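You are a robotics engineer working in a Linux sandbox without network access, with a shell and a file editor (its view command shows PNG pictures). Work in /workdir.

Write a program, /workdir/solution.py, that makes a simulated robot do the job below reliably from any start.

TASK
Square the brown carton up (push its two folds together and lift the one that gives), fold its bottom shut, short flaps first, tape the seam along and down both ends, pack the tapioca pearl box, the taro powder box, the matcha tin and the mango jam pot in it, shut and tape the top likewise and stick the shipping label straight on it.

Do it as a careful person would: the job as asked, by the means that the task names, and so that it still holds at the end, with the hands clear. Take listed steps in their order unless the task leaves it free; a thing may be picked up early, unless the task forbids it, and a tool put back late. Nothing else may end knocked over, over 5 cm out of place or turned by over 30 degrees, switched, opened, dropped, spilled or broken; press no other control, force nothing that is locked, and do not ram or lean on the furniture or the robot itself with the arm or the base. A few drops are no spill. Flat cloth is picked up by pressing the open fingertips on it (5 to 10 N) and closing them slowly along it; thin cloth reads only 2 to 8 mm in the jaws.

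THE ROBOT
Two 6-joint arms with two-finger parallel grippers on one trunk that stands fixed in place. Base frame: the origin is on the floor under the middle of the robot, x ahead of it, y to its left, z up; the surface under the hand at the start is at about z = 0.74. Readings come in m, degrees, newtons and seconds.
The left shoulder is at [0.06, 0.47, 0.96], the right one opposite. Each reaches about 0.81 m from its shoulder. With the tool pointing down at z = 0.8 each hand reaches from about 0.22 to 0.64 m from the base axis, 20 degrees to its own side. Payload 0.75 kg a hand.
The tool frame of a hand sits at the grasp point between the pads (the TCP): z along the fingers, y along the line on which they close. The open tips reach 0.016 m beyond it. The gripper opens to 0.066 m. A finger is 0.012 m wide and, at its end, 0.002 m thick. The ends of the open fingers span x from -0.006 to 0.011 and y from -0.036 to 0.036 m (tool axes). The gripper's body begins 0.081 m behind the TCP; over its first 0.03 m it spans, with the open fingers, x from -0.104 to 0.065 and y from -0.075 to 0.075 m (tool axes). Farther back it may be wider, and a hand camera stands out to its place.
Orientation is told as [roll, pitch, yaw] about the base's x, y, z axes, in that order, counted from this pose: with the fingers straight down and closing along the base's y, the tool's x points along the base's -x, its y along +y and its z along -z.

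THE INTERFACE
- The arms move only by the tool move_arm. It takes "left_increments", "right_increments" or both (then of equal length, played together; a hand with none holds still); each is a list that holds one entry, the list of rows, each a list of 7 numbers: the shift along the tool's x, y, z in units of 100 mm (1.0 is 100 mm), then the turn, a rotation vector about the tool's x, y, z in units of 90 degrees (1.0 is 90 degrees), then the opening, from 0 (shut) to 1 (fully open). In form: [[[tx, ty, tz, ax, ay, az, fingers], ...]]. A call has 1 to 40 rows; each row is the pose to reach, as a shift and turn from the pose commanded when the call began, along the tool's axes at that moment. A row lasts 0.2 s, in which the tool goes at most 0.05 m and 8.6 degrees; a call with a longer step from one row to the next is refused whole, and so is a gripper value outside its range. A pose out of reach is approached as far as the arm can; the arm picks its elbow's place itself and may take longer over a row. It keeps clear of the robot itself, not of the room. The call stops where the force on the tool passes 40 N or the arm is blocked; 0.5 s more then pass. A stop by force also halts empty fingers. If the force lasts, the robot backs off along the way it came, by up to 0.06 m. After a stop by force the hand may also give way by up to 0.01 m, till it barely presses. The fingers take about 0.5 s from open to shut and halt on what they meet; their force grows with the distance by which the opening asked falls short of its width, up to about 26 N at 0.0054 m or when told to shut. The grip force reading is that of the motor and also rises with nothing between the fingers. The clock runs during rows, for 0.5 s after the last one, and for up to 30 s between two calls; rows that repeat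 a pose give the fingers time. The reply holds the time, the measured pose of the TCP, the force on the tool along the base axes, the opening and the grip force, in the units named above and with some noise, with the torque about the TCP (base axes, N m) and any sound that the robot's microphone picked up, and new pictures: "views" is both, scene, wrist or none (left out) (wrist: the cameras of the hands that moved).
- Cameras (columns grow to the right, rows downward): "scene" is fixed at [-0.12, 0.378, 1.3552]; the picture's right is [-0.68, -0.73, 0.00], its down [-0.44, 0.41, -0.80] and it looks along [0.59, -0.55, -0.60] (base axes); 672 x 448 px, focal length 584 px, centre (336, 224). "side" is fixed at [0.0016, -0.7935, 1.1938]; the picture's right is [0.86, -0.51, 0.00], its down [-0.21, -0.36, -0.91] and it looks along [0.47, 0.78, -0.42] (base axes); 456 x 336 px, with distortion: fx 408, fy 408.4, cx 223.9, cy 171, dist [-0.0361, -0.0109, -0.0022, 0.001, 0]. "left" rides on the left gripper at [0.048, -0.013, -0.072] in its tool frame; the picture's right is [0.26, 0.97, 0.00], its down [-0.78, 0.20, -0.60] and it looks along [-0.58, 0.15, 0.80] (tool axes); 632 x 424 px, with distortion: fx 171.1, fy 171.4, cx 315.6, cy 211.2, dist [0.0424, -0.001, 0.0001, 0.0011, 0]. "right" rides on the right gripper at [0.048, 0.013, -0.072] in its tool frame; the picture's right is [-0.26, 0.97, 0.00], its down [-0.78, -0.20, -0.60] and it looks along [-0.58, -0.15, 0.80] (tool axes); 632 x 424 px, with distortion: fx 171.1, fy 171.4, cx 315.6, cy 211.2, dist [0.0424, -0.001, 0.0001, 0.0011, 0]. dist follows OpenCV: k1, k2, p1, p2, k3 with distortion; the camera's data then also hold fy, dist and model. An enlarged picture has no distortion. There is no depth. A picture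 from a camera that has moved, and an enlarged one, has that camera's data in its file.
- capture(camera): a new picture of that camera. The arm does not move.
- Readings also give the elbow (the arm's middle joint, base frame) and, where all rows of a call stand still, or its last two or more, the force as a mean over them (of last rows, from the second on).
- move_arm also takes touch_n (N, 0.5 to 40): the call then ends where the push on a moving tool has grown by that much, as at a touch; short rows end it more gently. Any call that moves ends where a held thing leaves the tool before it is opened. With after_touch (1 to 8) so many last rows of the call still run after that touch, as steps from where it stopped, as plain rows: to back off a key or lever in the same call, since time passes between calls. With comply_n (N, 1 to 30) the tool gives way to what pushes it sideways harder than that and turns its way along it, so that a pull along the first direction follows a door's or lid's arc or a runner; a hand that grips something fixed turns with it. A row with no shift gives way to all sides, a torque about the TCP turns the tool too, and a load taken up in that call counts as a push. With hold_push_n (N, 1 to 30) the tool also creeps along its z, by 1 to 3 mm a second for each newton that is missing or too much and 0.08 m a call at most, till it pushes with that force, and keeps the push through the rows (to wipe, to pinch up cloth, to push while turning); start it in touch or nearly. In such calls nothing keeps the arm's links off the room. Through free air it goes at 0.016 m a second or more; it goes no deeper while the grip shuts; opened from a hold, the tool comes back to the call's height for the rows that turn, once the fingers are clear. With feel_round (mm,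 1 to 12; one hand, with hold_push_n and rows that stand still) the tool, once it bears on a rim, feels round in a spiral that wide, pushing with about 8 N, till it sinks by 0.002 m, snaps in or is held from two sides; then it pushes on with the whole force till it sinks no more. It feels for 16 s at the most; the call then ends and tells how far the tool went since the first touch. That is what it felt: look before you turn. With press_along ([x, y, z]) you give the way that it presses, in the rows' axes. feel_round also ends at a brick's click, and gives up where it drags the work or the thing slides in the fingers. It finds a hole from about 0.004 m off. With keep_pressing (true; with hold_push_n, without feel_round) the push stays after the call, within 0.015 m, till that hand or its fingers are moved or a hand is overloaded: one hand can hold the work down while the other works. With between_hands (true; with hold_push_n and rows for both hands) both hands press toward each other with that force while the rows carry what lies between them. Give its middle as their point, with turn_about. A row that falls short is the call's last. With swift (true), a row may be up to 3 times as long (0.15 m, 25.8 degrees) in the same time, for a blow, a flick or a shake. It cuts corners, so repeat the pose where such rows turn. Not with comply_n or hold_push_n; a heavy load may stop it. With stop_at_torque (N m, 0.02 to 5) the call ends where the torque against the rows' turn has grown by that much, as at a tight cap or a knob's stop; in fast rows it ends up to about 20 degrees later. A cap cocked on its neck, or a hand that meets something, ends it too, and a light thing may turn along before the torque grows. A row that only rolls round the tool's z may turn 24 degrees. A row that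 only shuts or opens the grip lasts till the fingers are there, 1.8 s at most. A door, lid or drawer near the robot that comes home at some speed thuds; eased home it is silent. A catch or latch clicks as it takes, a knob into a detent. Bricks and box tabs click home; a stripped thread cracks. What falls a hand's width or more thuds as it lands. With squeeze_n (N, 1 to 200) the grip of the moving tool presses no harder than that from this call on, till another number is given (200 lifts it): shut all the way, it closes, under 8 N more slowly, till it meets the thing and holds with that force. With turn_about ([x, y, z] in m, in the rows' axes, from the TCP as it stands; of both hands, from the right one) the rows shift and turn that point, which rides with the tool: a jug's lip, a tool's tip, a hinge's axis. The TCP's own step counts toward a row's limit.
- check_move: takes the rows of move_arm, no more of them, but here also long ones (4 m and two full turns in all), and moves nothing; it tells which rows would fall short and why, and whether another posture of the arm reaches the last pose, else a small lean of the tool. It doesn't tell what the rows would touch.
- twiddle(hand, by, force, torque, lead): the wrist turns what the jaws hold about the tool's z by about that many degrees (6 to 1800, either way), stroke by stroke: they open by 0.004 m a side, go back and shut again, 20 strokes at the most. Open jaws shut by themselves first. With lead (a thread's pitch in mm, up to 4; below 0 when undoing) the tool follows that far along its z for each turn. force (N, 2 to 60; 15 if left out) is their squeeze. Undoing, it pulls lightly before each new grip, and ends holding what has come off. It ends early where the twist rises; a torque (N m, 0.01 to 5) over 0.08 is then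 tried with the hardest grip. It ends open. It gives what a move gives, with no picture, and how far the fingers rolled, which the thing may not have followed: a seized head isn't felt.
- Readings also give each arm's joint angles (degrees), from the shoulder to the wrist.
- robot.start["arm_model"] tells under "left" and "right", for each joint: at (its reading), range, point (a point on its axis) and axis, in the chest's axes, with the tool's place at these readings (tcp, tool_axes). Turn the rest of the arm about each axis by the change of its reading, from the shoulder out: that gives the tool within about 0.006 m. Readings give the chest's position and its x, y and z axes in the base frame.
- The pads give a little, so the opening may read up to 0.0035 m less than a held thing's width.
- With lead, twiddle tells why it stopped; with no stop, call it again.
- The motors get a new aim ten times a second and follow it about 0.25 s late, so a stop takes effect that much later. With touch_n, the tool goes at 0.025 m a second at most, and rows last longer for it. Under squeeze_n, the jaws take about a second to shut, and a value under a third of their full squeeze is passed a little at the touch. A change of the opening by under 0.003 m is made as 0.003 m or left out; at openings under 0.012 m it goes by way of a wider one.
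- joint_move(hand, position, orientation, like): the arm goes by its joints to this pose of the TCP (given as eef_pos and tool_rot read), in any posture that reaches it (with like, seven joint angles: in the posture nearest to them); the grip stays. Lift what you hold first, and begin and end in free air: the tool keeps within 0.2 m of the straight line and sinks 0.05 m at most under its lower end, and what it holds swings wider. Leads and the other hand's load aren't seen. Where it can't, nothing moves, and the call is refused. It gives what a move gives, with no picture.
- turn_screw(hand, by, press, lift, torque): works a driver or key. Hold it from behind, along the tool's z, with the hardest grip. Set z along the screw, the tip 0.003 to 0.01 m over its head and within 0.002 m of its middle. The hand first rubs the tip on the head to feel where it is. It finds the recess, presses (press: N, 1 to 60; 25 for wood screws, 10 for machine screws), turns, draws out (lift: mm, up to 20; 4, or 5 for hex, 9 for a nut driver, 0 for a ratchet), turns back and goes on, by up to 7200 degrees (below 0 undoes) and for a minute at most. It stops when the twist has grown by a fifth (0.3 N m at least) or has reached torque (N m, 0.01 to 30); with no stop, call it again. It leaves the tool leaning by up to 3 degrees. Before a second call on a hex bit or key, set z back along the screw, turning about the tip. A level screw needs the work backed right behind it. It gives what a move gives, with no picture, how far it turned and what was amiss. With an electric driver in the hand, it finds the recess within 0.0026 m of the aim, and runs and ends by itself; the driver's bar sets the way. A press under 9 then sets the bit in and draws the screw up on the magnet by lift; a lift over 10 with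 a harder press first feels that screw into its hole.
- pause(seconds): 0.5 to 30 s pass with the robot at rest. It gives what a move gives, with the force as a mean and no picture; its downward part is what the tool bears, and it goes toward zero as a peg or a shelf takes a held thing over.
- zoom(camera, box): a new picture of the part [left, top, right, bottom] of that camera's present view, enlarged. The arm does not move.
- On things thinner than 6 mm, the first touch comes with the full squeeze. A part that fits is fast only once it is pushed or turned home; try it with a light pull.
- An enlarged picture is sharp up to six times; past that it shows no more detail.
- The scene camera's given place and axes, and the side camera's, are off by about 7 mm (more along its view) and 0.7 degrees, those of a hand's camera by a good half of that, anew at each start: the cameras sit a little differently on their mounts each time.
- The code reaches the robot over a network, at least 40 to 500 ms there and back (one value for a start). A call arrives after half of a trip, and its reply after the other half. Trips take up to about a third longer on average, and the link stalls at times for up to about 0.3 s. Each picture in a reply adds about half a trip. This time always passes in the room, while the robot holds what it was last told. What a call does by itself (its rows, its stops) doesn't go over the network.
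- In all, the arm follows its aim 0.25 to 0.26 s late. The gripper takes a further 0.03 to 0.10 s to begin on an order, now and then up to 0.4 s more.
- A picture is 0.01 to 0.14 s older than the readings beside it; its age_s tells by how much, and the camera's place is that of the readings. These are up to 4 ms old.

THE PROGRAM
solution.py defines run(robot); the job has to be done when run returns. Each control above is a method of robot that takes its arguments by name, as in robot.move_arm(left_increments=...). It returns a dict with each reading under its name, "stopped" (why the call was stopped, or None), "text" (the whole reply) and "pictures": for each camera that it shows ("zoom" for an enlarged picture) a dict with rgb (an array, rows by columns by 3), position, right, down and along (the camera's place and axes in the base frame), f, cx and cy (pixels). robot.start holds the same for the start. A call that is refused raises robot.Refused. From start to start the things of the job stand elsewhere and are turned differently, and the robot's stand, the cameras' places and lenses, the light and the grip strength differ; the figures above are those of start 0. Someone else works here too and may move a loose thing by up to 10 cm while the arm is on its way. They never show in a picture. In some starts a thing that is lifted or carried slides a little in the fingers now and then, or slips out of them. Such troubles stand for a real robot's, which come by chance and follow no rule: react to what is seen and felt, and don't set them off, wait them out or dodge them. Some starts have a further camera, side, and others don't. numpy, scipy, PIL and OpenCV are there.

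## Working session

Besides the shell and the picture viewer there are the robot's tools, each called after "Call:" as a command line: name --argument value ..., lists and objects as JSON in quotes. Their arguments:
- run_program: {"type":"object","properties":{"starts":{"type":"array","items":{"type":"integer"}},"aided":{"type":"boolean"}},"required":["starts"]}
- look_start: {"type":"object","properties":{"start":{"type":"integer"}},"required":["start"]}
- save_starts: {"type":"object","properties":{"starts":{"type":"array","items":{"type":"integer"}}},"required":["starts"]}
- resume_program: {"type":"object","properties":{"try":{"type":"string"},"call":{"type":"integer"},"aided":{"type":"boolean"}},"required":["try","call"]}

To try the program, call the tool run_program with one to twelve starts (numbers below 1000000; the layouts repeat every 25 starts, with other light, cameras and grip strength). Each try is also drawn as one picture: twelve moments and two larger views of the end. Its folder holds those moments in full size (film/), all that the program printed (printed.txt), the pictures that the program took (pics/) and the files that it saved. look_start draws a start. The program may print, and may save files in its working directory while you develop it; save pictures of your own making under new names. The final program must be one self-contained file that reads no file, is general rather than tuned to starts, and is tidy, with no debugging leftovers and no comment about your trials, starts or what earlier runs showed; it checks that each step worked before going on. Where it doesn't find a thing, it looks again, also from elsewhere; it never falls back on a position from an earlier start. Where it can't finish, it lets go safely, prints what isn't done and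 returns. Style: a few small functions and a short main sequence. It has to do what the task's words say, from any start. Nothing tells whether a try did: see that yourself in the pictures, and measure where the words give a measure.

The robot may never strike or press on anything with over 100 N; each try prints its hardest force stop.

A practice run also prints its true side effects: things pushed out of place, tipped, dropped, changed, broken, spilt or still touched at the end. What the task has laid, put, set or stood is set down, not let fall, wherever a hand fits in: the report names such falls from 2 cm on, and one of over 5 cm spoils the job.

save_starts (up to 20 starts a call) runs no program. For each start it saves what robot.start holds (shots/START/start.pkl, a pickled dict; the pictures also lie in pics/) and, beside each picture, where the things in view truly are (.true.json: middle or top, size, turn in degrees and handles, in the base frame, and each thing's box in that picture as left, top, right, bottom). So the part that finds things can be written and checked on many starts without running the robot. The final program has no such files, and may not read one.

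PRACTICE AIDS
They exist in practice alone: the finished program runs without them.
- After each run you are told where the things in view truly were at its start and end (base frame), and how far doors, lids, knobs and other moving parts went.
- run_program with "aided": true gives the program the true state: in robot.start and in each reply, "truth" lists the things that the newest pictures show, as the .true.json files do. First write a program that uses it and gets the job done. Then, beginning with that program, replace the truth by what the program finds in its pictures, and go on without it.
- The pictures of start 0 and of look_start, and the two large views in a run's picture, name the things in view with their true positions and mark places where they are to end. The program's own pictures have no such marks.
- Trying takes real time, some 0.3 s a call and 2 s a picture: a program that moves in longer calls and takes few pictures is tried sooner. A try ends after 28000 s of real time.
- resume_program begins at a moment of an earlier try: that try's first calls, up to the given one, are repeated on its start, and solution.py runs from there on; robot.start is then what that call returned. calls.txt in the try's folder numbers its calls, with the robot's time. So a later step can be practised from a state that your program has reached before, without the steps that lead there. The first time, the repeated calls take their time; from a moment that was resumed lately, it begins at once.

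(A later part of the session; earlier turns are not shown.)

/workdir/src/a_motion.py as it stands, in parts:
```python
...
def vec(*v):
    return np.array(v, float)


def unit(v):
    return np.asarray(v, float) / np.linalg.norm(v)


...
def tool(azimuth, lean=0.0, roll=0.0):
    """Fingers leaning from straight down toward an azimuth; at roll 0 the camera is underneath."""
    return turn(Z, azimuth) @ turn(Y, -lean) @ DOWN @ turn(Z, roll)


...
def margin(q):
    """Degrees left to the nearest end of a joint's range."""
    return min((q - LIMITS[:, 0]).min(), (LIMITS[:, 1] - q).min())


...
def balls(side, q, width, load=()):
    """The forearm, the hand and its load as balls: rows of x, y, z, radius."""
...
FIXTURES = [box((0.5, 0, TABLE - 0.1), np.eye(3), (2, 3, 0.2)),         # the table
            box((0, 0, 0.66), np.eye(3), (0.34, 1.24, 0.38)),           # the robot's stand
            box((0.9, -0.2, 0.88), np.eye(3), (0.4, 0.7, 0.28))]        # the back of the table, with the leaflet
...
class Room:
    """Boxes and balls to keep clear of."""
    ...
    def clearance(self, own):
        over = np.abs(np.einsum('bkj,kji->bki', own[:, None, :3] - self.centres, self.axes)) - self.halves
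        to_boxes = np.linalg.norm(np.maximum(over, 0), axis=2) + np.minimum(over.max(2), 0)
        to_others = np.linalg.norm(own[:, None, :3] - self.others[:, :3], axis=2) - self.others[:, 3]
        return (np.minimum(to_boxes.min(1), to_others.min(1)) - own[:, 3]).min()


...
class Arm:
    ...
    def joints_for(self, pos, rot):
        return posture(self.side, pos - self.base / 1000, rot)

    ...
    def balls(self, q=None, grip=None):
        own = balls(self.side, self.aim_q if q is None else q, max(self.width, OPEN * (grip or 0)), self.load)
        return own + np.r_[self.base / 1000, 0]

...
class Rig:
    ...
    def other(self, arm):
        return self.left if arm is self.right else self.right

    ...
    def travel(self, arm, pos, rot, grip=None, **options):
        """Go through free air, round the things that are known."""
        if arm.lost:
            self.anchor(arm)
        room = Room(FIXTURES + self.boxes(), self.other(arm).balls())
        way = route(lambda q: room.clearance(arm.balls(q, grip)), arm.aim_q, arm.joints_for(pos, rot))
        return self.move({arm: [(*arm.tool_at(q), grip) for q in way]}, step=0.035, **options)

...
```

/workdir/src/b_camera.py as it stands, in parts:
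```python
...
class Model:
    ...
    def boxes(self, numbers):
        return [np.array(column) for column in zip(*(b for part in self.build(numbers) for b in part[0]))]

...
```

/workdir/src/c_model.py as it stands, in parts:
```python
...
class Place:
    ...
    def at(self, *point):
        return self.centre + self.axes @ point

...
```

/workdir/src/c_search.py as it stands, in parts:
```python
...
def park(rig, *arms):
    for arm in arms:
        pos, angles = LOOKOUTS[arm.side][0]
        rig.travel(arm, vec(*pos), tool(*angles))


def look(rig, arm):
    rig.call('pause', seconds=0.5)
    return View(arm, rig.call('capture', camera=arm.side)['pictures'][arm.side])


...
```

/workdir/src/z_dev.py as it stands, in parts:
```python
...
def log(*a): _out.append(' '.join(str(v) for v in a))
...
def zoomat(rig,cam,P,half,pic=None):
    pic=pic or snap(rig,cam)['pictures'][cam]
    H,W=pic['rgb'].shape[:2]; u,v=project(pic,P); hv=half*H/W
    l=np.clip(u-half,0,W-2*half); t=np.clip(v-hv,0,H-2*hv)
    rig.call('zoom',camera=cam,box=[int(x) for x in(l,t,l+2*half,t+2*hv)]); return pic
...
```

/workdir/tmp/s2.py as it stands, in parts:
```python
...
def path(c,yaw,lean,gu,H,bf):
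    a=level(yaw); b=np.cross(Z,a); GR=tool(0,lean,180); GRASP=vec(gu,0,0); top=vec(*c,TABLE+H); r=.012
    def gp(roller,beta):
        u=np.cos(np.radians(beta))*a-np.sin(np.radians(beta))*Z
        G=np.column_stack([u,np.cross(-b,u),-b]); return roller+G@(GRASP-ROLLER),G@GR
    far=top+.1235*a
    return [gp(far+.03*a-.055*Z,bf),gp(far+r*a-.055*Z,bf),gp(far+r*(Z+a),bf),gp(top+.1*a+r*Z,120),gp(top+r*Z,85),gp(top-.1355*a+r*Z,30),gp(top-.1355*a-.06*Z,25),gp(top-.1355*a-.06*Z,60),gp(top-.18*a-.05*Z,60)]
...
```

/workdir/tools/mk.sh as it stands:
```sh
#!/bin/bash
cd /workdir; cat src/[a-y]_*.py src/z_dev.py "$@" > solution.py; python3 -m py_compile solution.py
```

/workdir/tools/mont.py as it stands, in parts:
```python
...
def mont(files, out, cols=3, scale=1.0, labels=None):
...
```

View /workdir/tmp/m1.png

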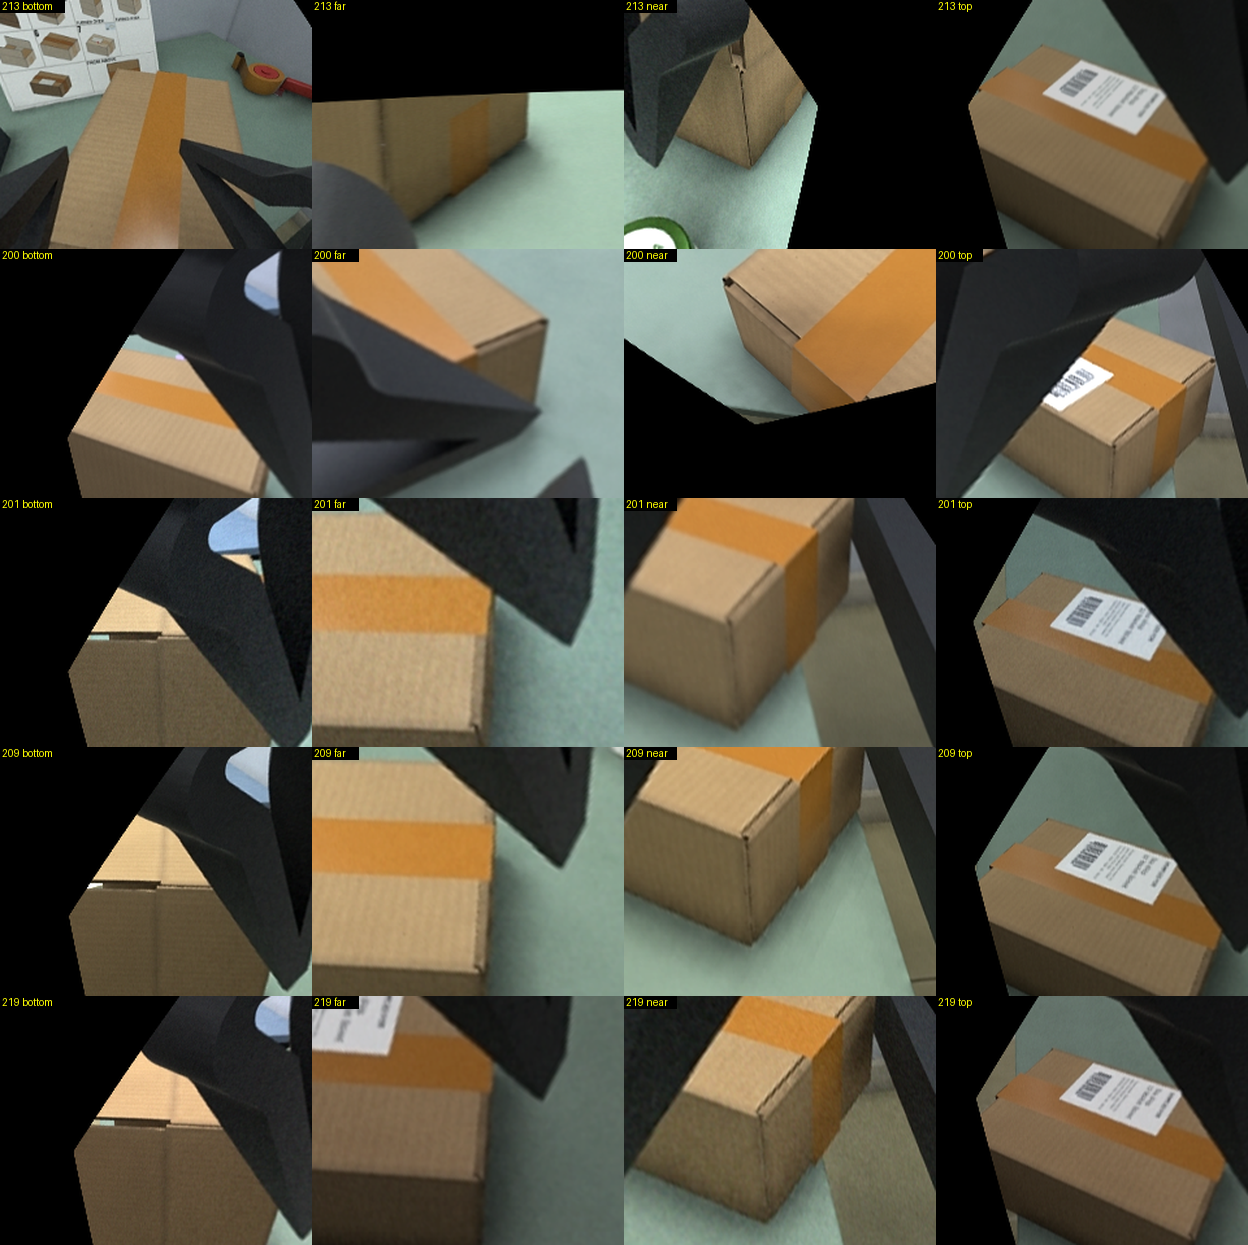

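```bash
cd /workdir && cat > exp/look_ends.py <<'E'
def inspect(rig):
    c=rig.places['carton']
    rig.travel(rig.left,vec(.3,.3,1.0),tool(60,35,180))
    def aim(arm,eye,target,half):
        best=None
        for az,le,ro in product(range(-180,180,15),range(0,100,10),range(-180,180,30)):
            rot=tool(az,le,ro); cam=rot@vec(-.58,.15*(1 if arm.side=='left' else -1),.8); pos=eye-rot@vec(.048,0,-.072)
            d=unit(target-eye); ang=np.degrees(np.arccos(cam@d)); loc=rot.T@d
            if ang<30 and loc[0]<-.7:
                q=arm.joints_for(pos,rot); m=min(margin(q),30)-ang/3
                if (best is None or m>best[0]) and Room(FIXTURES+rig.boxes(),rig.other(arm).balls()).clearance(arm.balls(q))>.015: best=m,pos,rot
        if not best or best[0]<-3: return log('no view',eye)
        rig.travel(arm,*best[1:],1); v=look(rig,arm); zoomat(rig,arm.side,target,half,v.cam)
    aim(rig.right,c.at(.25,-.03,.17),c.at(.12,0,.06),100)
    aim(rig.right,c.at(-.22,-.04,.2),c.at(-.12,0,.06),100)
    aim(rig.right,c.at(0,0,.3),c.at(0,0,.1),140)
    park(rig,rig.right)
E
cat exp/look_ends.py > exp/all.py; echo "def main(rig): steps(rig); inspect(rig)" >> exp/all.py; tools/mk.sh exp/all.py
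cat > tools/zooms.py <<'E'
# zooms.py OUT PATTERN : the inspection close-ups of these runs
import sys,glob,os
sys.path.insert(0,'/workdir/tools'); from mont import mont
from PIL import Image
import numpy as np
ims=[];labs=[]
for d in sorted(glob.glob('/workdir/runs/'+sys.argv[2])):
    fs=sorted(glob.glob(d+'/pics/*zoom*.png'),key=lambda f:int(os.path.basename(f).split('_')[0]))[-3:]
    for k in range(3):
        im=np.array(Image.open(fs[k]).convert('RGB').resize((210,141),Image.LANCZOS)) if k<len(fs) else np.zeros((141,210,3),np.uint8)
        ims.append(np.clip(im*(200/max(60,np.percentile(im,95))),0,255).astype(np.uint8)); labs.append(d.split('start')[1]+' '+('far','near','top')[k])
mont(ims,sys.argv[1],6,1,labs)
E
```

```text
(no output)
```

Call:
run_program --starts '[213,305,307,310,311,312,316,317,318,320,322,314]' --aided true

```text
start 213: the program ran to its end; ended at 1704 s after 691 calls; force stops 0; side effects: none; picture: runs/109_start213/film.png
truly, at the start (base frame, m): brown carton middle [0.467, -0.066, 0.742], turned -79.0 degrees; tapioca pearl box middle [0.327, 0.265, 0.76], turned 156.0 degrees; brown carton inside top [0.423, -0.075, 0.828], turned -79.0 degrees; taro powder box middle [0.317, 0.115, 0.758], turned -103.0 degrees; matcha tin middle [0.434, 0.184, 0.76], turned -80.0 degrees; mango jam pot middle [0.532, 0.28, 0.76], turned 70.0 degrees; shipping label middle [0.54, 0.155, 0.815], turned -103.0 degrees; brown carton left bottom flap middle [0.372, -0.049, 0.749], turned to 0.0 degrees (shut 90.0, open 0.0); brown carton front bottom flap middle [0.375, -0.084, 0.742], turned to 0.0 degrees (shut 90.0, open 0.0); brown carton left wall middle [0.461, -0.032, 0.749], turned to 2.0 degrees (shut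 90.0, open 0.0); label feeder middle [0.565, 0.149, 0.777], turned -103.0 degrees; brown carton back bottom flap middle [0.407, -0.251, 0.752], turned to 0.0 degrees (shut 90.0, open 0.0); brown carton back wall middle [0.499, -0.233, 0.752], turned to 178.0 degrees (shut 90.0, open 0.0); brown carton left top flap middle [0.549, -0.015, 0.749], turned to 0.0 degrees (shut 90.0, open 0.0); brown carton front top flap middle [0.559, -0.049, 0.742], turned to 0.0 degrees (shut 90.0, open 0.0); brown carton back top flap middle [0.591, -0.216, 0.752], turned to 0.0 degrees (shut 90.0, open 0.0)
truly, at the end (base frame, m): brown carton middle [0.399, -0.088, 0.792], turned -41.0 degrees; tapioca pearl box middle [0.412, -0.158, 0.767], turned -41.0 degrees; brown carton inside top [0.343, -0.154, 0.748], turned -41.0 degrees; taro powder box middle [0.359, -0.218, 0.765], turned 138.0 degrees; matcha tin middle [0.333, -0.078, 0.768], turned -15.0 degrees; mango jam pot middle [0.274, -0.142, 0.768], turned -163.0 degrees; shipping label middle [0.369, -0.118, 0.845], turned -132.0 degrees; brown carton right top flap middle [0.402, -0.205, 0.839], turned to 90.0 degrees (shut 90.0, open 0.0); red tape gun middle [0.422, -0.512, 0.769], turned -13.0 degrees; brown carton back top flap middle [0.313, -0.186, 0.843], turned to 90.0 degrees (shut 90.0, open 0.0); brown carton right wall middle [0.434, -0.233, 0.792], turned to 90.2 degrees (shut 90.0, open 0.0); brown carton back wall middle [0.285, -0.219, 0.792], turned to 89.8 degrees (shut 90.0, open 0.0); brown carton front top flap middle [0.371, -0.121, 0.843], turned to 90.3 degrees (shut 90.0, open 0.0); label feeder middle [0.565, 0.149, 0.777], turned -103.0 degrees; brown carton left top flap middle [0.282,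 -0.102, 0.839], turned to 90.0 degrees (shut 90.0, open 0.0); brown carton back bottom flap middle [0.313, -0.186, 0.742], turned to 90.0 degrees (shut 90.0, open 0.0)
truly, parts that move: brown carton left bottom flap turns from 90 (shut) to 0 (open) degrees: 0 at the start, 0 to 141.2 on the way, 89.7 at the end; brown carton front bottom flap turns from 90 (shut) to 0 (open) degrees: 0 at the start, -7.4 to 90.4 on the way, 90 at the end; brown carton left wall turns from 90 (shut) to 0 (open) degrees: 2 at the start, 2 to 135 on the way, 90.2 at the end; brown carton back bottom flap turns from 90 (shut) to 0 (open) degrees: 0 at the start, -4 to 90.4 on the way, 90 at the end; brown carton back wall turns from 90 (shut) to 0 (open) degrees: 178 at the start, 45 to 178 on the way, 89.8 at the end; brown carton left top flap turns from 90 (shut) to 0 (open) degrees: 0 at the start, -0.6 to 125.4 on the way, 90 at the end; brown carton front top flap turns from 90 (shut) to 0 (open) degrees: 0 at the start, -6.2 to 90.3 on the way, 90.3 at the end; brown carton back top flap turns from 90 (shut) to 0 (open) degrees: 0 at the start, -3.2 to 90.3 on the way, 90 at the end
Trying again: an arm was stopped.

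start 305: the program ran to its end; ended at 1661 s after 658 calls; force stops 0; side effects: none; picture: runs/109_start305/film.png
truly, at the start (base frame, m): brown carton middle [0.414, -0.086, 0.742], turned -77.0 degrees; tapioca pearl box middle [0.298, 0.167, 0.76], turned -92.0 degrees; brown carton inside top [0.371, -0.096, 0.828], turned -77.0 degrees; taro powder box middle [0.329, 0.341, 0.758], turned 78.0 degrees; matcha tin middle [0.393, 0.105, 0.76], turned 157.0 degrees; mango jam pot middle [0.486, 0.375, 0.76], turned 149.0 degrees; shipping label middle [0.547, 0.207, 0.815], turned -83.0 degrees; brown carton left bottom flap middle [0.318, -0.072, 0.749], turned to 0.0 degrees (shut 90.0, open 0.0); brown carton front bottom flap middle [0.323, -0.107, 0.742], turned to 0.0 degrees (shut 90.0, open 0.0); brown carton left wall middle [0.406, -0.052, 0.749], turned to 2.0 degrees (shut 90.0, open 0.0); brown carton left top flap middle [0.494, -0.031, 0.749], turned to 0.0 degrees (shut 90.0, open 0.0); label feeder middle [0.573, 0.21, 0.777], turned -83.0 degrees; brown carton back bottom flap middle [0.361, -0.272, 0.752], turned to 0.0 degrees (shut 90.0, open 0.0); brown carton front top flap middle [0.505, -0.065, 0.742], turned to 0.0 degrees (shut 90.0, open 0.0); brown carton back wall middle [0.452, -0.251, 0.752], turned to 178.0 degrees (shut 90.0, open 0.0); brown carton right bottom flap middle [0.373, -0.306, 0.745], turned to -0.0 degrees (shut 90.0, open 0.0)
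truly, at the end (base frame, m): brown carton middle [0.393, -0.089, 0.792], turned -37.0 degrees; tapioca pearl box middle [0.411, -0.161, 0.767], turned 142.0 degrees; brown carton inside top [0.341, -0.159, 0.748], turned -37.0 degrees; taro powder box middle [0.358, -0.222, 0.765], turned 141.0 degrees; matcha tin middle [0.325, -0.093, 0.768], turned -109.0 degrees; mango jam pot middle [0.279, -0.152, 0.768], turned -118.0 degrees; shipping label middle [0.368, -0.124, 0.845], turned -128.0 degrees; brown carton right top flap middle [0.405, -0.207, 0.839], turned to 90.0 degrees (shut 90.0, open 0.0); brown carton back top flap middle [0.318, -0.195, 0.843], turned to 89.9 degrees (shut 90.0, open 0.0); red tape gun middle [0.444, -0.49, 0.769], turned 26.0 degrees; brown carton right wall middle [0.44, -0.233, 0.792], turned to 88.9 degrees (shut 90.0, open 0.0); brown carton back wall middle [0.292, -0.23, 0.792], turned to 91.1 degrees (shut 90.0, open 0.0); label feeder middle [0.573, 0.21, 0.777], turned -83.0 degrees; brown carton front top flap middle [0.367, -0.124, 0.843], turned to 90.3 degrees (shut 90.0, open 0.0); brown carton left top flap middle [0.28, -0.112, 0.839], turned to 90.0 degrees (shut 90.0, open 0.0); brown carton back bottom flap middle [0.317, -0.195, 0.742], turned to 90.0 degrees (shut 90.0, open 0.0)
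truly, parts that move: brown carton left bottom flap turns from 90 (shut) to 0 (open) degrees: 0 at the start, 0 to 138.6 on the way, 89.7 at the end; brown carton front bottom flap turns from 90 (shut) to 0 (open) degrees: 0 at the start, -4.8 to 90.3 on the way, 90 at the end; brown carton left wall turns from 90 (shut) to 0 (open) degrees: 2 at the start, 2 to 135 on the way, 88.9 at the end; brown carton left top flap turns from 90 (shut) to 0 (open) degrees: 0 at the start, -1 to 125.4 on the way, 90 at the end; brown carton back bottom flap turns from 90 (shut) to 0 (open) degrees: 0 at the start, -4.8 to 90.3 on the way, 90 at the end; brown carton front top flap turns from 90 (shut) to 0 (open) degrees: 0 at the start, -4.6 to 90.3 on the way, 90.3 at the end; brown carton back wall turns from 90 (shut) to 0 (open) degrees: 178 at the start, 45 to 178 on the way, 91.1 at the end; brown carton right bottom flap turns from 90 (shut) to 0 (open) degrees: -0 at the start, -0.8 to 134.1 on the way, 89.7 at the end

start 307: the program ran to its end; ended at 1605 s after 648 calls; force stops 0; side effects: none; picture: runs/109_start307/film.png
truly, at the start (base frame, m): brown carton middle [0.391, -0.183, 0.742], turned -71.0 degrees; tapioca pearl box middle [0.312, 0.067, 0.76], turned 28.0 degrees; brown carton inside top [0.349, -0.198, 0.828], turned -71.0 degrees; taro powder box middle [0.413, 0.025, 0.758], turned -99.0 degrees; matcha tin middle [0.345, 0.171, 0.76], turned -125.0 degrees; mango jam pot middle [0.454, 0.136, 0.76], turned 55.0 degrees; shipping label middle [0.603, 0.041, 0.815], turned -109.0 degrees; brown carton left bottom flap middle [0.294, -0.18, 0.749], turned to 0.0 degrees (shut 90.0, open 0.0); brown carton front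 bottom flap middle [0.302, -0.214, 0.742], turned to 0.0 degrees (shut 90.0, open 0.0); brown carton left wall middle [0.379, -0.15, 0.749], turned to 2.0 degrees (shut 90.0, open 0.0); brown carton back bottom flap middle [0.359, -0.374, 0.752], turned to 0.0 degrees (shut 90.0, open 0.0); brown carton back wall middle [0.447, -0.343, 0.752], turned to 178.0 degrees (shut 90.0, open 0.0); brown carton right bottom flap middle [0.374, -0.406, 0.745], turned to -0.0 degrees (shut 90.0, open 0.0); brown carton left top flap middle [0.464, -0.12, 0.749], turned to 0.0 degrees (shut 90.0, open 0.0); brown carton front top flap middle [0.479, -0.152, 0.742], turned to 0.0 degrees (shut 90.0, open 0.0); brown carton right wall middle [0.459, -0.377, 0.745], turned to 2.0 degrees (shut 90.0, open 0.0)
truly, at the end (base frame, m): brown carton middle [0.395, -0.08, 0.792], turned -35.0 degrees; tapioca pearl box middle [0.419, -0.149, 0.767], turned -43.0 degrees; brown carton inside top [0.345, -0.151, 0.748], turned -35.0 degrees; taro powder box middle [0.366, -0.214, 0.765], turned 144.0 degrees; matcha tin middle [0.319, -0.085, 0.768], turned 55.0 degrees; mango jam pot middle [0.275, -0.146, 0.768], turned 155.0 degrees; shipping label middle [0.368, -0.115, 0.845], turned -126.0 degrees; brown carton right top flap middle [0.409, -0.196, 0.839], turned to 90.0 degrees (shut 90.0, open 0.0); brown carton back top flap middle [0.32, -0.186, 0.843], turned to 90.0 degrees (shut 90.0, open 0.0); brown carton back wall middle [0.295, -0.221, 0.792], turned to 90.0 degrees (shut 90.0, open 0.0); brown carton right wall middle [0.445, -0.221, 0.792], turned to 90.0 degrees (shut 90.0, open 0.0); red tape gun middle [0.415, -0.609, 0.769], turned 23.0 degrees; brown carton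 front top flap middle [0.37, -0.115, 0.843], turned to 90.3 degrees (shut 90.0, open 0.0); brown carton left top flap middle [0.28, -0.105, 0.839], turned to 90.0 degrees (shut 90.0, open 0.0); brown carton back bottom flap middle [0.32, -0.186, 0.742], turned to 90.0 degrees (shut 90.0, open 0.0); brown carton left wall middle [0.245, -0.081, 0.792], turned to 90.0 degrees (shut 90.0, open 0.0)
truly, parts that move: brown carton left bottom flap turns from 90 (shut) to 0 (open) degrees: 0 at the start, -0.2 to 140.6 on the way, 89.7 at the end; brown carton front bottom flap turns from 90 (shut) to 0 (open) degrees: 0 at the start, -8 to 90.4 on the way, 90 at the end; brown carton left wall turns from 90 (shut) to 0 (open) degrees: 2 at the start, 2 to 135 on the way, 90 at the end; brown carton back bottom flap turns from 90 (shut) to 0 (open) degrees: 0 at the start, -4.5 to 90.4 on the way, 90 at the end; brown carton back wall turns from 90 (shut) to 0 (open) degrees: 178 at the start, 45 to 178 on the way, 90 at the end; brown carton right bottom flap turns from 90 (shut) to 0 (open) degrees: -0 at the start, -0.6 to 140 on the way, 89.7 at the end; brown carton left top flap turns from 90 (shut) to 0 (open) degrees: 0 at the start, -0.4 to 125.4 on the way, 90 at the end; brown carton front top flap turns from 90 (shut) to 0 (open) degrees: 0 at the start, -5 to 90.3 on the way, 90.3 at the end

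start 310: the program ran to its end; ended at 2710 s after 969 calls; force stops 0; side effects: none; picture: runs/109_start310/film.png
truly, at the start (base frame, m): brown carton middle [0.466, -0.115, 0.742], turned -90.0 degrees; tapioca pearl box middle [0.535, 0.059, 0.76], turned 0.0 degrees; brown carton inside top [0.422, -0.115, 0.828], turned -90.0 degrees; taro powder box middle [0.463, 0.322, 0.758], turned -72.0 degrees; matcha tin middle [0.562, 0.185, 0.76], turned -155.0 degrees; mango jam pot middle [0.341, 0.191, 0.76], turned -175.0 degrees; shipping label middle [0.653, 0.184, 0.815], turned -95.0 degrees; brown carton left bottom flap middle [0.377, -0.079, 0.749], turned to 0.0 degrees (shut 90.0, open 0.0); brown carton front bottom flap middle [0.373, -0.115, 0.742], turned to 0.0 degrees (shut 90.0, open 0.0); brown carton left wall middle [0.467, -0.08, 0.749], turned to 2.0 degrees (shut 90.0, open 0.0); brown carton back bottom flap middle [0.372, -0.284, 0.752], turned to 0.0 degrees (shut 90.0, open 0.0); brown carton back wall middle [0.466, -0.285, 0.752], turned to 178.0 degrees (shut 90.0, open 0.0); brown carton left top flap middle [0.556, -0.08, 0.749], turned to 0.0 degrees (shut 90.0, open 0.0); brown carton front top flap middle [0.56, -0.115, 0.742], turned to 0.0 degrees (shut 90.0, open 0.0); brown carton back top flap middle [0.56, -0.285, 0.752], turned to 0.0 degrees (shut 90.0, open 0.0); label feeder middle [0.679, 0.182, 0.777], turned -95.0 degrees
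truly, at the end (base frame, m): brown carton middle [0.392, -0.096, 0.876], turned 145.0 degrees; tapioca pearl box middle [0.535, 0.059, 0.76], turned 0.0 degrees; brown carton inside top [0.342, -0.168, 0.921], turned 145.0 degrees; taro powder box middle [0.463, 0.322, 0.758], turned -72.0 degrees; matcha tin middle [0.562, 0.185, 0.76], turned -155.0 degrees; mango jam pot middle [0.341, 0.191, 0.76], turned -175.0 degrees; shipping label middle [0.653, 0.184, 0.815], turned -95.0 degrees; brown carton right bottom flap middle [0.275, -0.122, 0.924], turned to 88.6 degrees (shut 90.0, open 0.0); brown carton right wall middle [0.24, -0.097, 0.876], turned to 88.5 degrees (shut 90.0, open 0.0); brown carton front bottom flap middle [0.372, -0.125, 0.953], turned to 53.5 degrees (shut 90.0, open 0.0); brown carton back bottom flap middle [0.309, -0.208, 0.953], turned to 53.5 degrees (shut 90.0, open 0.0); brown carton back wall middle [0.289, -0.236, 0.876], turned to 91.5 degrees (shut 90.0, open 0.0); brown carton left bottom flap middle [0.405, -0.21, 0.924], turned to 88.6 degrees (shut 90.0, open 0.0); brown carton right top flap middle [0.24, -0.097, 0.787], turned to 0.2 degrees (shut 90.0, open 0.0); brown carton front top flap middle [0.391, -0.097, 0.783], turned to 1.3 degrees (shut 90.0, open 0.0); brown carton back top flap middle [0.289, -0.236, 0.783], turned to 0.4 degrees (shut 90.0, open 0.0)
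truly, parts that move: brown carton left bottom flap turns from 90 (shut) to 0 (open) degrees: 0 at the start, -0.6 to 140.7 on the way, 88.6 at the end; brown carton front bottom flap turns from 90 (shut) to 0 (open) degrees: 0 at the start, -6.2 to 90.5 on the way, 53.5 at the end; brown carton left wall turns from 90 (shut) to 0 (open) degrees: 2 at the start, 2 to 135 on the way, 88.2 at the end; brown carton back bottom flap turns from 90 (shut) to 0 (open) degrees: 0 at the start, -4.6 to 90.6 on the way, 53.5 at the end; brown carton back wall turns from 90 (shut) to 0 (open) degrees: 178 at the start, 45 to 178 on the way, 91.5 at the end; brown carton left top flap turns from 90 (shut) to 0 (open) degrees: 0 at the start, 0 to 0 on the way, 0 at the end; brown carton front top flap turns from 90 (shut) to 0 (open) degrees: 0 at the start, -1.5 to 1.3 on the way, 1.3 at the end; brown carton back top flap turns from 90 (shut) to 0 (open) degrees: 0 at the start, -1 to 2.6 on the way, 0.4 at the end
Trying again: an arm was stopped.
Trying again: the tape gun is not where it was.
Trying again: the tape gun is not to be seen.
Trying again: the tape gun is not to be seen.
Trying again: the tape gun is not to be seen.
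Trying again: the tape gun is not to be seen.
Trying again: the tape gun is not to be seen.
Trying again: the tape gun is not to be seen.
Trying again: the tape gun is not to be seen.
Trying again: the tape gun is not to be seen.
Trying again: the tape gun is not to be seen.
Trying again: the tape gun is not to be seen.
Trying again: the tape gun is not to be seen.
Trying again: the tape gun is not to be seen.
Trying again: the tape gun is not to be seen.

start 311: the program ran to its end; ended at 1398 s after 642 calls; force stops 0; side effects: none; picture: runs/109_start311/film.png
truly, at the start (base frame, m): brown carton middle [0.351, -0.109, 0.742], turned -81.0 degrees; tapioca pearl box middle [0.471, 0.086, 0.76], turned 93.0 degrees; brown carton inside top [0.307, -0.117, 0.828], turned -81.0 degrees; taro powder box middle [0.355, 0.346, 0.758], turned -26.0 degrees; matcha tin middle [0.327, 0.196, 0.76], turned 133.0 degrees; mango jam pot middle [0.374, 0.091, 0.76], turned -83.0 degrees; shipping label middle [0.577, 0.166, 0.815], turned -80.0 degrees; brown carton left wall middle [0.345, -0.075, 0.749], turned to 2.0 degrees (shut 90.0, open 0.0); brown carton left bottom flap middle [0.257, -0.089, 0.749], turned to 0.0 degrees (shut 90.0, open 0.0); brown carton front bottom flap middle [0.259, -0.125, 0.742], turned to 0.0 degrees (shut 90.0, open 0.0); brown carton left top flap middle [0.434, -0.06, 0.749], turned to 0.0 degrees (shut 90.0, open 0.0); brown carton front top flap middle [0.444, -0.094, 0.742], turned to 0.0 degrees (shut 90.0, open 0.0); brown carton back wall middle [0.379, -0.277, 0.752], turned to 178.0 degrees (shut 90.0, open 0.0); brown carton back bottom flap middle [0.286, -0.292, 0.752], turned to 0.0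 degrees (shut 90.0, open 0.0); label feeder middle [0.603, 0.17, 0.777], turned -80.0 degrees; brown carton back top flap middle [0.471, -0.261, 0.752], turned to 0.0 degrees (shut 90.0, open 0.0)
truly, at the end (base frame, m): brown carton middle [0.406, -0.082, 0.792], turned -37.0 degrees; tapioca pearl box middle [0.423, -0.149, 0.767], turned -37.0 degrees; brown carton inside top [0.354, -0.152, 0.748], turned -37.0 degrees; taro powder box middle [0.375, -0.216, 0.765], turned -38.0 degrees; matcha tin middle [0.334, -0.075, 0.768], turned -79.0 degrees; mango jam pot middle [0.287, -0.145, 0.768], turned 1.0 degrees; shipping label middle [0.377, -0.117, 0.846], turned -128.0 degrees; brown carton right top flap middle [0.417, -0.198, 0.839], turned to 90.0 degrees (shut 90.0, open 0.0); brown carton back top flap middle [0.327, -0.186, 0.843], turned to 90.0 degrees (shut 90.0, open 0.0); red tape gun middle [0.425, -0.557, 0.769], turned -3.0 degrees; brown carton back wall middle [0.302, -0.221, 0.792], turned to 89.8 degrees (shut 90.0, open 0.0); brown carton right wall middle [0.451, -0.225, 0.792], turned to 90.2 degrees (shut 90.0, open 0.0); brown carton front top flap middle [0.38, -0.117, 0.843], turned to 90.3 degrees (shut 90.0, open 0.0); brown carton left top flap middle [0.291, -0.105, 0.839], turned to 90.0 degrees (shut 90.0, open 0.0); brown carton back bottom flap middle [0.327, -0.186, 0.742], turned to 90.0 degrees (shut 90.0, open 0.0); label feeder middle [0.603, 0.17, 0.777], turned -81.0 degrees
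truly, parts that move: brown carton left wall turns from 90 (shut) to 0 (open) degrees: 2 at the start, 2 to 135 on the way, 90.2 at the end; brown carton left bottom flap turns from 90 (shut) to 0 (open) degrees: 0 at the start, -0.3 to 140.3 on the way, 89.7 at the end; brown carton front bottom flap turns from 90 (shut) to 0 (open) degrees: 0 at the start, -8.1 to 90.5 on the way, 90 at the end; brown carton left top flap turns from 90 (shut) to 0 (open) degrees: 0 at the start, 0 to 125.4 on the way, 90 at the end; brown carton front top flap turns from 90 (shut) to 0 (open) degrees: 0 at the start, -5.5 to 90.3 on the way, 90.3 at the end; brown carton back wall turns from 90 (shut) to 0 (open) degrees: 178 at the start, 45 to 178 on the way, 89.8 at the end; brown carton back bottom flap turns from 90 (shut) to 0 (open) degrees: 0 at the start, -2.4 to 90.5 on the way, 90 at the end; brown carton back top flap turns from 90 (shut) to 0 (open) degrees: 0 at the start, -2.1 to 90.3 on the way, 90 at the end

start 312: the program ran to its end; ended at 1594 s after 717 calls; force stops 0; side effects: none; picture: runs/109_start312/film.png
truly, at the start (base frame, m): brown carton middle [0.44, -0.205, 0.742], turned -90.0 degrees; tapioca pearl box middle [0.325, 0.01, 0.76], turned -86.0 degrees; brown carton inside top [0.395, -0.205, 0.828], turned -90.0 degrees; taro powder box middle [0.476, 0.01, 0.758], turned -106.0 degrees; matcha tin middle [0.441, 0.136, 0.76], turned -56.0 degrees; mango jam pot middle [0.317, 0.123, 0.76], turned 134.0 degrees; shipping label middle [0.605, 0.04, 0.815], turned -90.0 degrees; brown carton left bottom flap middle [0.35, -0.17, 0.749], turned to 0.0 degrees (shut 90.0, open 0.0); brown carton left wall middle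 [0.44, -0.17, 0.749], turned to 2.0 degrees (shut 90.0, open 0.0); brown carton front bottom flap middle [0.346, -0.205, 0.742], turned to 0.0 degrees (shut 90.0, open 0.0); label feeder middle [0.631, 0.04, 0.777], turned -90.0 degrees; brown carton left top flap middle [0.53, -0.17, 0.749], turned to 0.0 degrees (shut 90.0, open 0.0); brown carton back bottom flap middle [0.346, -0.375, 0.752], turned to 0.0 degrees (shut 90.0, open 0.0); brown carton front top flap middle [0.534, -0.205, 0.742], turned to 0.0 degrees (shut 90.0, open 0.0); brown carton back wall middle [0.44, -0.375, 0.752], turned to 178.0 degrees (shut 90.0, open 0.0); brown carton right bottom flap middle [0.35, -0.41, 0.745], turned to -0.0 degrees (shut 90.0, open 0.0)
truly, at the end (base frame, m): brown carton middle [0.402, -0.079, 0.792], turned -40.0 degrees; tapioca pearl box middle [0.416, -0.156, 0.767], turned 138.0 degrees; brown carton inside top [0.346, -0.146, 0.748], turned -40.0 degrees; taro powder box middle [0.363, -0.215, 0.765], turned -42.0 degrees; matcha tin middle [0.335, -0.073, 0.768], turned 51.0 degrees; mango jam pot middle [0.279, -0.139, 0.768], turned -37.0 degrees; shipping label middle [0.372, -0.116, 0.845], turned -133.0 degrees; brown carton right top flap middle [0.406, -0.197, 0.839], turned to 90.0 degrees (shut 90.0, open 0.0); brown carton back top flap middle [0.318, -0.179, 0.843], turned to 90.1 degrees (shut 90.0, open 0.0); brown carton right wall middle [0.439, -0.225, 0.792], turned to 89.8 degrees (shut 90.0, open 0.0); brown carton back wall middle [0.29, -0.212, 0.792], turned to 90.2 degrees (shut 90.0, open 0.0); brown carton front top flap middle [0.374, -0.112, 0.843], turned to 90.3 degrees (shut 90.0, open 0.0); red tape gun middle [0.468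, -0.617, 0.769], turned 9.0 degrees; brown carton left top flap middle [0.286, -0.095, 0.839], turned to 90.0 degrees (shut 90.0, open 0.0); brown carton back bottom flap middle [0.318, -0.179, 0.742], turned to 90.0 degrees (shut 90.0, open 0.0); brown carton left wall middle [0.253, -0.067, 0.792], turned to 89.8 degrees (shut 90.0, open 0.0)
truly, parts that move: brown carton left bottom flap turns from 90 (shut) to 0 (open) degrees: 0 at the start, 0 to 141.7 on the way, 89.7 at the end; brown carton left wall turns from 90 (shut) to 0 (open) degrees: 2 at the start, 2 to 135 on the way, 89.8 at the end; brown carton front bottom flap turns from 90 (shut) to 0 (open) degrees: 0 at the start, -7.6 to 90.4 on the way, 90 at the end; brown carton left top flap turns from 90 (shut) to 0 (open) degrees: 0 at the start, 0 to 125.4 on the way, 90 at the end; brown carton back bottom flap turns from 90 (shut) to 0 (open) degrees: 0 at the start, -4.5 to 90.4 on the way, 90 at the end; brown carton front top flap turns from 90 (shut) to 0 (open) degrees: 0 at the start, -5.8 to 90.3 on the way, 90.3 at the end; brown carton back wall turns from 90 (shut) to 0 (open) degrees: 178 at the start, 45 to 178 on the way, 90.2 at the end; brown carton right bottom flap turns from 90 (shut) to 0 (open) degrees: -0 at the start, -1.8 to 134.6 on the way, 89.7 at the end
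Trying again: an arm was stopped.

start 316: the program ran to its end; ended at 1440 s after 644 calls; force stops 0; side effects: none; picture: runs/109_start316/film.png
truly, at the start (base frame, m): brown carton middle [0.44, -0.105, 0.742], turned -90.0 degrees; tapioca pearl box middle [0.352, 0.228, 0.76], turned 178.0 degrees; brown carton inside top [0.395, -0.105, 0.828], turned -90.0 degrees; taro powder box middle [0.408, 0.086, 0.758], turned -107.0 degrees; matcha tin middle [0.305, 0.124, 0.76], turned 27.0 degrees; mango jam pot middle [0.485, 0.246, 0.76], turned -111.0 degrees; shipping label middle [0.605, 0.14, 0.815], turned -90.0 degrees; brown carton left bottom flap middle [0.35, -0.07, 0.749], turned to 0.0 degrees (shut 90.0, open 0.0); brown carton front bottom flap middle [0.346, -0.105, 0.742], turned to 0.0 degrees (shut 90.0, open 0.0); label feeder middle [0.631, 0.14, 0.777], turned -90.0 degrees; brown carton left wall middle [0.44, -0.07, 0.749], turned to 2.0 degrees (shut 90.0, open 0.0); brown carton back bottom flap middle [0.346, -0.275, 0.752], turned to 0.0 degrees (shut 90.0, open 0.0); brown carton right bottom flap middle [0.35, -0.31, 0.745], turned to -0.0 degrees (shut 90.0, open 0.0); brown carton left top flap middle [0.53, -0.07, 0.749], turned to 0.0 degrees (shut 90.0, open 0.0); brown carton back wall middle [0.44, -0.275, 0.752], turned to 178.0 degrees (shut 90.0, open 0.0); brown carton front top flap middle [0.534, -0.105, 0.742], turned to 0.0 degrees (shut 90.0, open 0.0)
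truly, at the end (base frame, m): brown carton middle [0.406, -0.084, 0.792], turned -41.0 degrees; tapioca pearl box middle [0.419, -0.157, 0.767], turned 139.0 degrees; brown carton inside top [0.349, -0.149, 0.748], turned -41.0 degrees; taro powder box middle [0.368, -0.215, 0.765], turned 138.0 degrees; matcha tin middle [0.337, -0.076, 0.768], turned 104.0 degrees; mango jam pot middle [0.28, -0.139, 0.768], turned 23.0 degrees; shipping label middle [0.376, -0.12, 0.845], turned -132.0 degrees; brown carton right top flap middle [0.409, -0.201, 0.839], turned to 90.0 degrees (shut 90.0, open 0.0); brown carton back top flap middle [0.32, -0.182, 0.843], turned to 90.1 degrees (shut 90.0, open 0.0); red tape gun middle [0.464, -0.515, 0.769], turned 9.0 degrees; brown carton right wall middle [0.441, -0.229, 0.792], turned to 90.0 degrees (shut 90.0, open 0.0); brown carton back wall middle [0.292, -0.214, 0.792], turned to 90.0 degrees (shut 90.0, open 0.0); brown carton front top flap middle [0.378, -0.116, 0.843], turned to 90.3 degrees (shut 90.0, open 0.0); brown carton left top flap middle [0.29, -0.097, 0.839], turned to 90.0 degrees (shut 90.0, open 0.0); brown carton back bottom flap middle [0.32, -0.182, 0.742], turned to 90.0 degrees (shut 90.0, open 0.0); brown carton left wall middle [0.257, -0.069, 0.792], turned to 90.0 degrees (shut 90.0, open 0.0)
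truly, parts that move: brown carton left bottom flap turns from 90 (shut) to 0 (open) degrees: 0 at the start, 0 to 138.3 on the way, 89.7 at the end; brown carton front bottom flap turns from 90 (shut) to 0 (open) degrees: 0 at the start, -7.7 to 90.4 on the way, 90 at the end; brown carton left wall turns from 90 (shut) to 0 (open) degrees: 2 at the start, 2 to 135 on the way, 90 at the end; brown carton back bottom flap turns from 90 (shut) to 0 (open) degrees: 0 at the start, -4.6 to 90.4 on the way, 90 at the end; brown carton right bottom flap turns from 90 (shut) to 0 (open) degrees: -0 at the start, -1.1 to 139.6 on the way, 89.7 at the end; brown carton left top flap turns from 90 (shut) to 0 (open) degrees: 0 at the start, -0.2 to 125.4 on the way, 90 at the end; brown carton back wall turns from 90 (shut) to 0 (open) degrees: 178 at the start, 45 to 178 on the way, 90 at the end; brown carton front top flap turns from 90 (shut) to 0 (open) degrees: 0 at the start, -6 to 90.3 on the way, 90.3 at the end

start 317: the program ran to its end; ended at 1610 s after 653 calls; force stops 0; side effects: none; picture: runs/109_start317/film.png
truly, at the start (base frame, m): brown carton middle [0.505, -0.151, 0.742], turned -87.0 degrees; tapioca pearl box middle [0.399, 0.216, 0.76], turned 129.0 degrees; brown carton inside top [0.46, -0.153, 0.828], turned -87.0 degrees; taro powder box middle [0.538, 0.078, 0.758], turned 83.0 degrees; matcha tin middle [0.621, 0.297, 0.76], turned 153.0 degrees; mango jam pot middle [0.359, 0.091, 0.76], turned -119.0 degrees; shipping label middle [0.651, 0.131, 0.815], turned -66.0 degrees; brown carton left bottom flap middle [0.413, -0.121, 0.749], turned to 0.0 degrees (shut 90.0, open 0.0); brown carton front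 bottom flap middle [0.411, -0.156, 0.742], turned to 0.0 degrees (shut 90.0, open 0.0); brown carton left wall middle [0.503, -0.116, 0.749], turned to 2.0 degrees (shut 90.0, open 0.0); brown carton back bottom flap middle [0.419, -0.326, 0.752], turned to 0.0 degrees (shut 90.0, open 0.0); label feeder middle [0.674, 0.142, 0.777], turned -66.0 degrees; brown carton right bottom flap middle [0.425, -0.361, 0.745], turned to -0.0 degrees (shut 90.0, open 0.0); brown carton left top flap middle [0.593, -0.112, 0.749], turned to 0.0 degrees (shut 90.0, open 0.0)
truly, at the end (base frame, m): brown carton middle [0.395, -0.088, 0.792], turned -35.0 degrees; tapioca pearl box middle [0.417, -0.16, 0.767], turned -37.0 degrees; brown carton inside top [0.344, -0.158, 0.748], turned -35.0 degrees; taro powder box middle [0.365, -0.224, 0.765], turned 143.0 degrees; matcha tin middle [0.325, -0.089, 0.768], turned -119.0 degrees; mango jam pot middle [0.278, -0.157, 0.768], turned -10.0 degrees; shipping label middle [0.367, -0.123, 0.845], turned -129.0 degrees; brown carton right top flap middle [0.408, -0.204, 0.839], turned to 90.0 degrees (shut 90.0, open 0.0); brown carton back top flap middle [0.319, -0.194, 0.843], turned to 90.0 degrees (shut 90.0, open 0.0); brown carton back wall middle [0.294, -0.229, 0.792], turned to 90.0 degrees (shut 90.0, open 0.0); red tape gun middle [0.48, -0.522, 0.769], turned 18.0 degrees; brown carton right wall middle [0.443, -0.229, 0.792], turned to 90.0 degrees (shut 90.0, open 0.0); brown carton front top flap middle [0.37, -0.123, 0.843], turned to 90.3 degrees (shut 90.0, open 0.0); brown carton right bottom flap middle [0.408, -0.204, 0.745], turned to 89.7 degrees (shut 90.0, open 0.0); brown carton left top flap middle [0.28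, -0.113, 0.839], turned to 90.0 degrees (shut 90.0, open 0.0); brown carton back bottom flap middle [0.319, -0.194, 0.742], turned to 90.0 degrees (shut 90.0, open 0.0)
truly, parts that move: brown carton left bottom flap turns from 90 (shut) to 0 (open) degrees: 0 at the start, -0.8 to 137.7 on the way, 89.7 at the end; brown carton front bottom flap turns from 90 (shut) to 0 (open) degrees: 0 at the start, -7.7 to 90.4 on the way, 90 at the end; brown carton left wall turns from 90 (shut) to 0 (open) degrees: 2 at the start, 2 to 135 on the way, 90 at the end; brown carton back bottom flap turns from 90 (shut) to 0 (open) degrees: 0 at the start, -4.6 to 90.4 on the way, 90 at the end; brown carton right bottom flap turns from 90 (shut) to 0 (open) degrees: -0 at the start, -0 to 137.4 on the way, 89.7 at the end; brown carton left top flap turns from 90 (shut) to 0 (open) degrees: 0 at the start, 0 to 125.4 on the way, 90 at the end; brown carton back wall turns from 90 (shut) to 0 (open) degrees: 178 at the start, 45 to 178 on the way, 90 at the end; brown carton right top flap turns from 90 (shut) to 0 (open) degrees: -0 at the start, -6.5 to 126.3 on the way, 90 at the end

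start 318: the program ran to its end; ended at 1669 s after 767 calls; force stops 0; side effects: none; picture: runs/109_start318/film.png
truly, at the start (base frame, m): brown carton middle [0.483, -0.193, 0.742], turned -65.0 degrees; tapioca pearl box middle [0.314, 0.137, 0.76], turned 133.0 degrees; brown carton inside top [0.442, -0.212, 0.828], turned -65.0 degrees; taro powder box middle [0.342, 0.005, 0.758], turned -86.0 degrees; matcha tin middle [0.445, 0.007, 0.76], turned 104.0 degrees; mango jam pot middle [0.442, 0.173, 0.76], turned -87.0 degrees; shipping label middle [0.602, 0.049, 0.815], turned -74.0 degrees; brown carton left bottom flap middle [0.386, -0.199, 0.749], turned to 0.0 degrees (shut 90.0, open 0.0); brown carton front bottom flap middle [0.397, -0.232, 0.742], turned to 0.0 degrees (shut 90.0, open 0.0); brown carton left wall middle [0.468, -0.161, 0.749], turned to 2.0 degrees (shut 90.0, open 0.0); brown carton back bottom flap middle [0.468, -0.387, 0.752], turned to 0.0 degrees (shut 90.0, open 0.0); label feeder middle [0.627, 0.057, 0.777], turned -74.0 degrees; brown carton left top flap middle [0.55, -0.124, 0.749], turned to 0.0 degrees (shut 90.0, open 0.0); brown carton right bottom flap middle [0.486, -0.417, 0.745], turned to -0.0 degrees (shut 90.0, open 0.0); brown carton back wall middle [0.553, -0.348, 0.752], turned to 178.0 degrees (shut 90.0, open 0.0); brown carton front top flap middle [0.568, -0.154, 0.742], turned to 0.0 degrees (shut 90.0, open 0.0)
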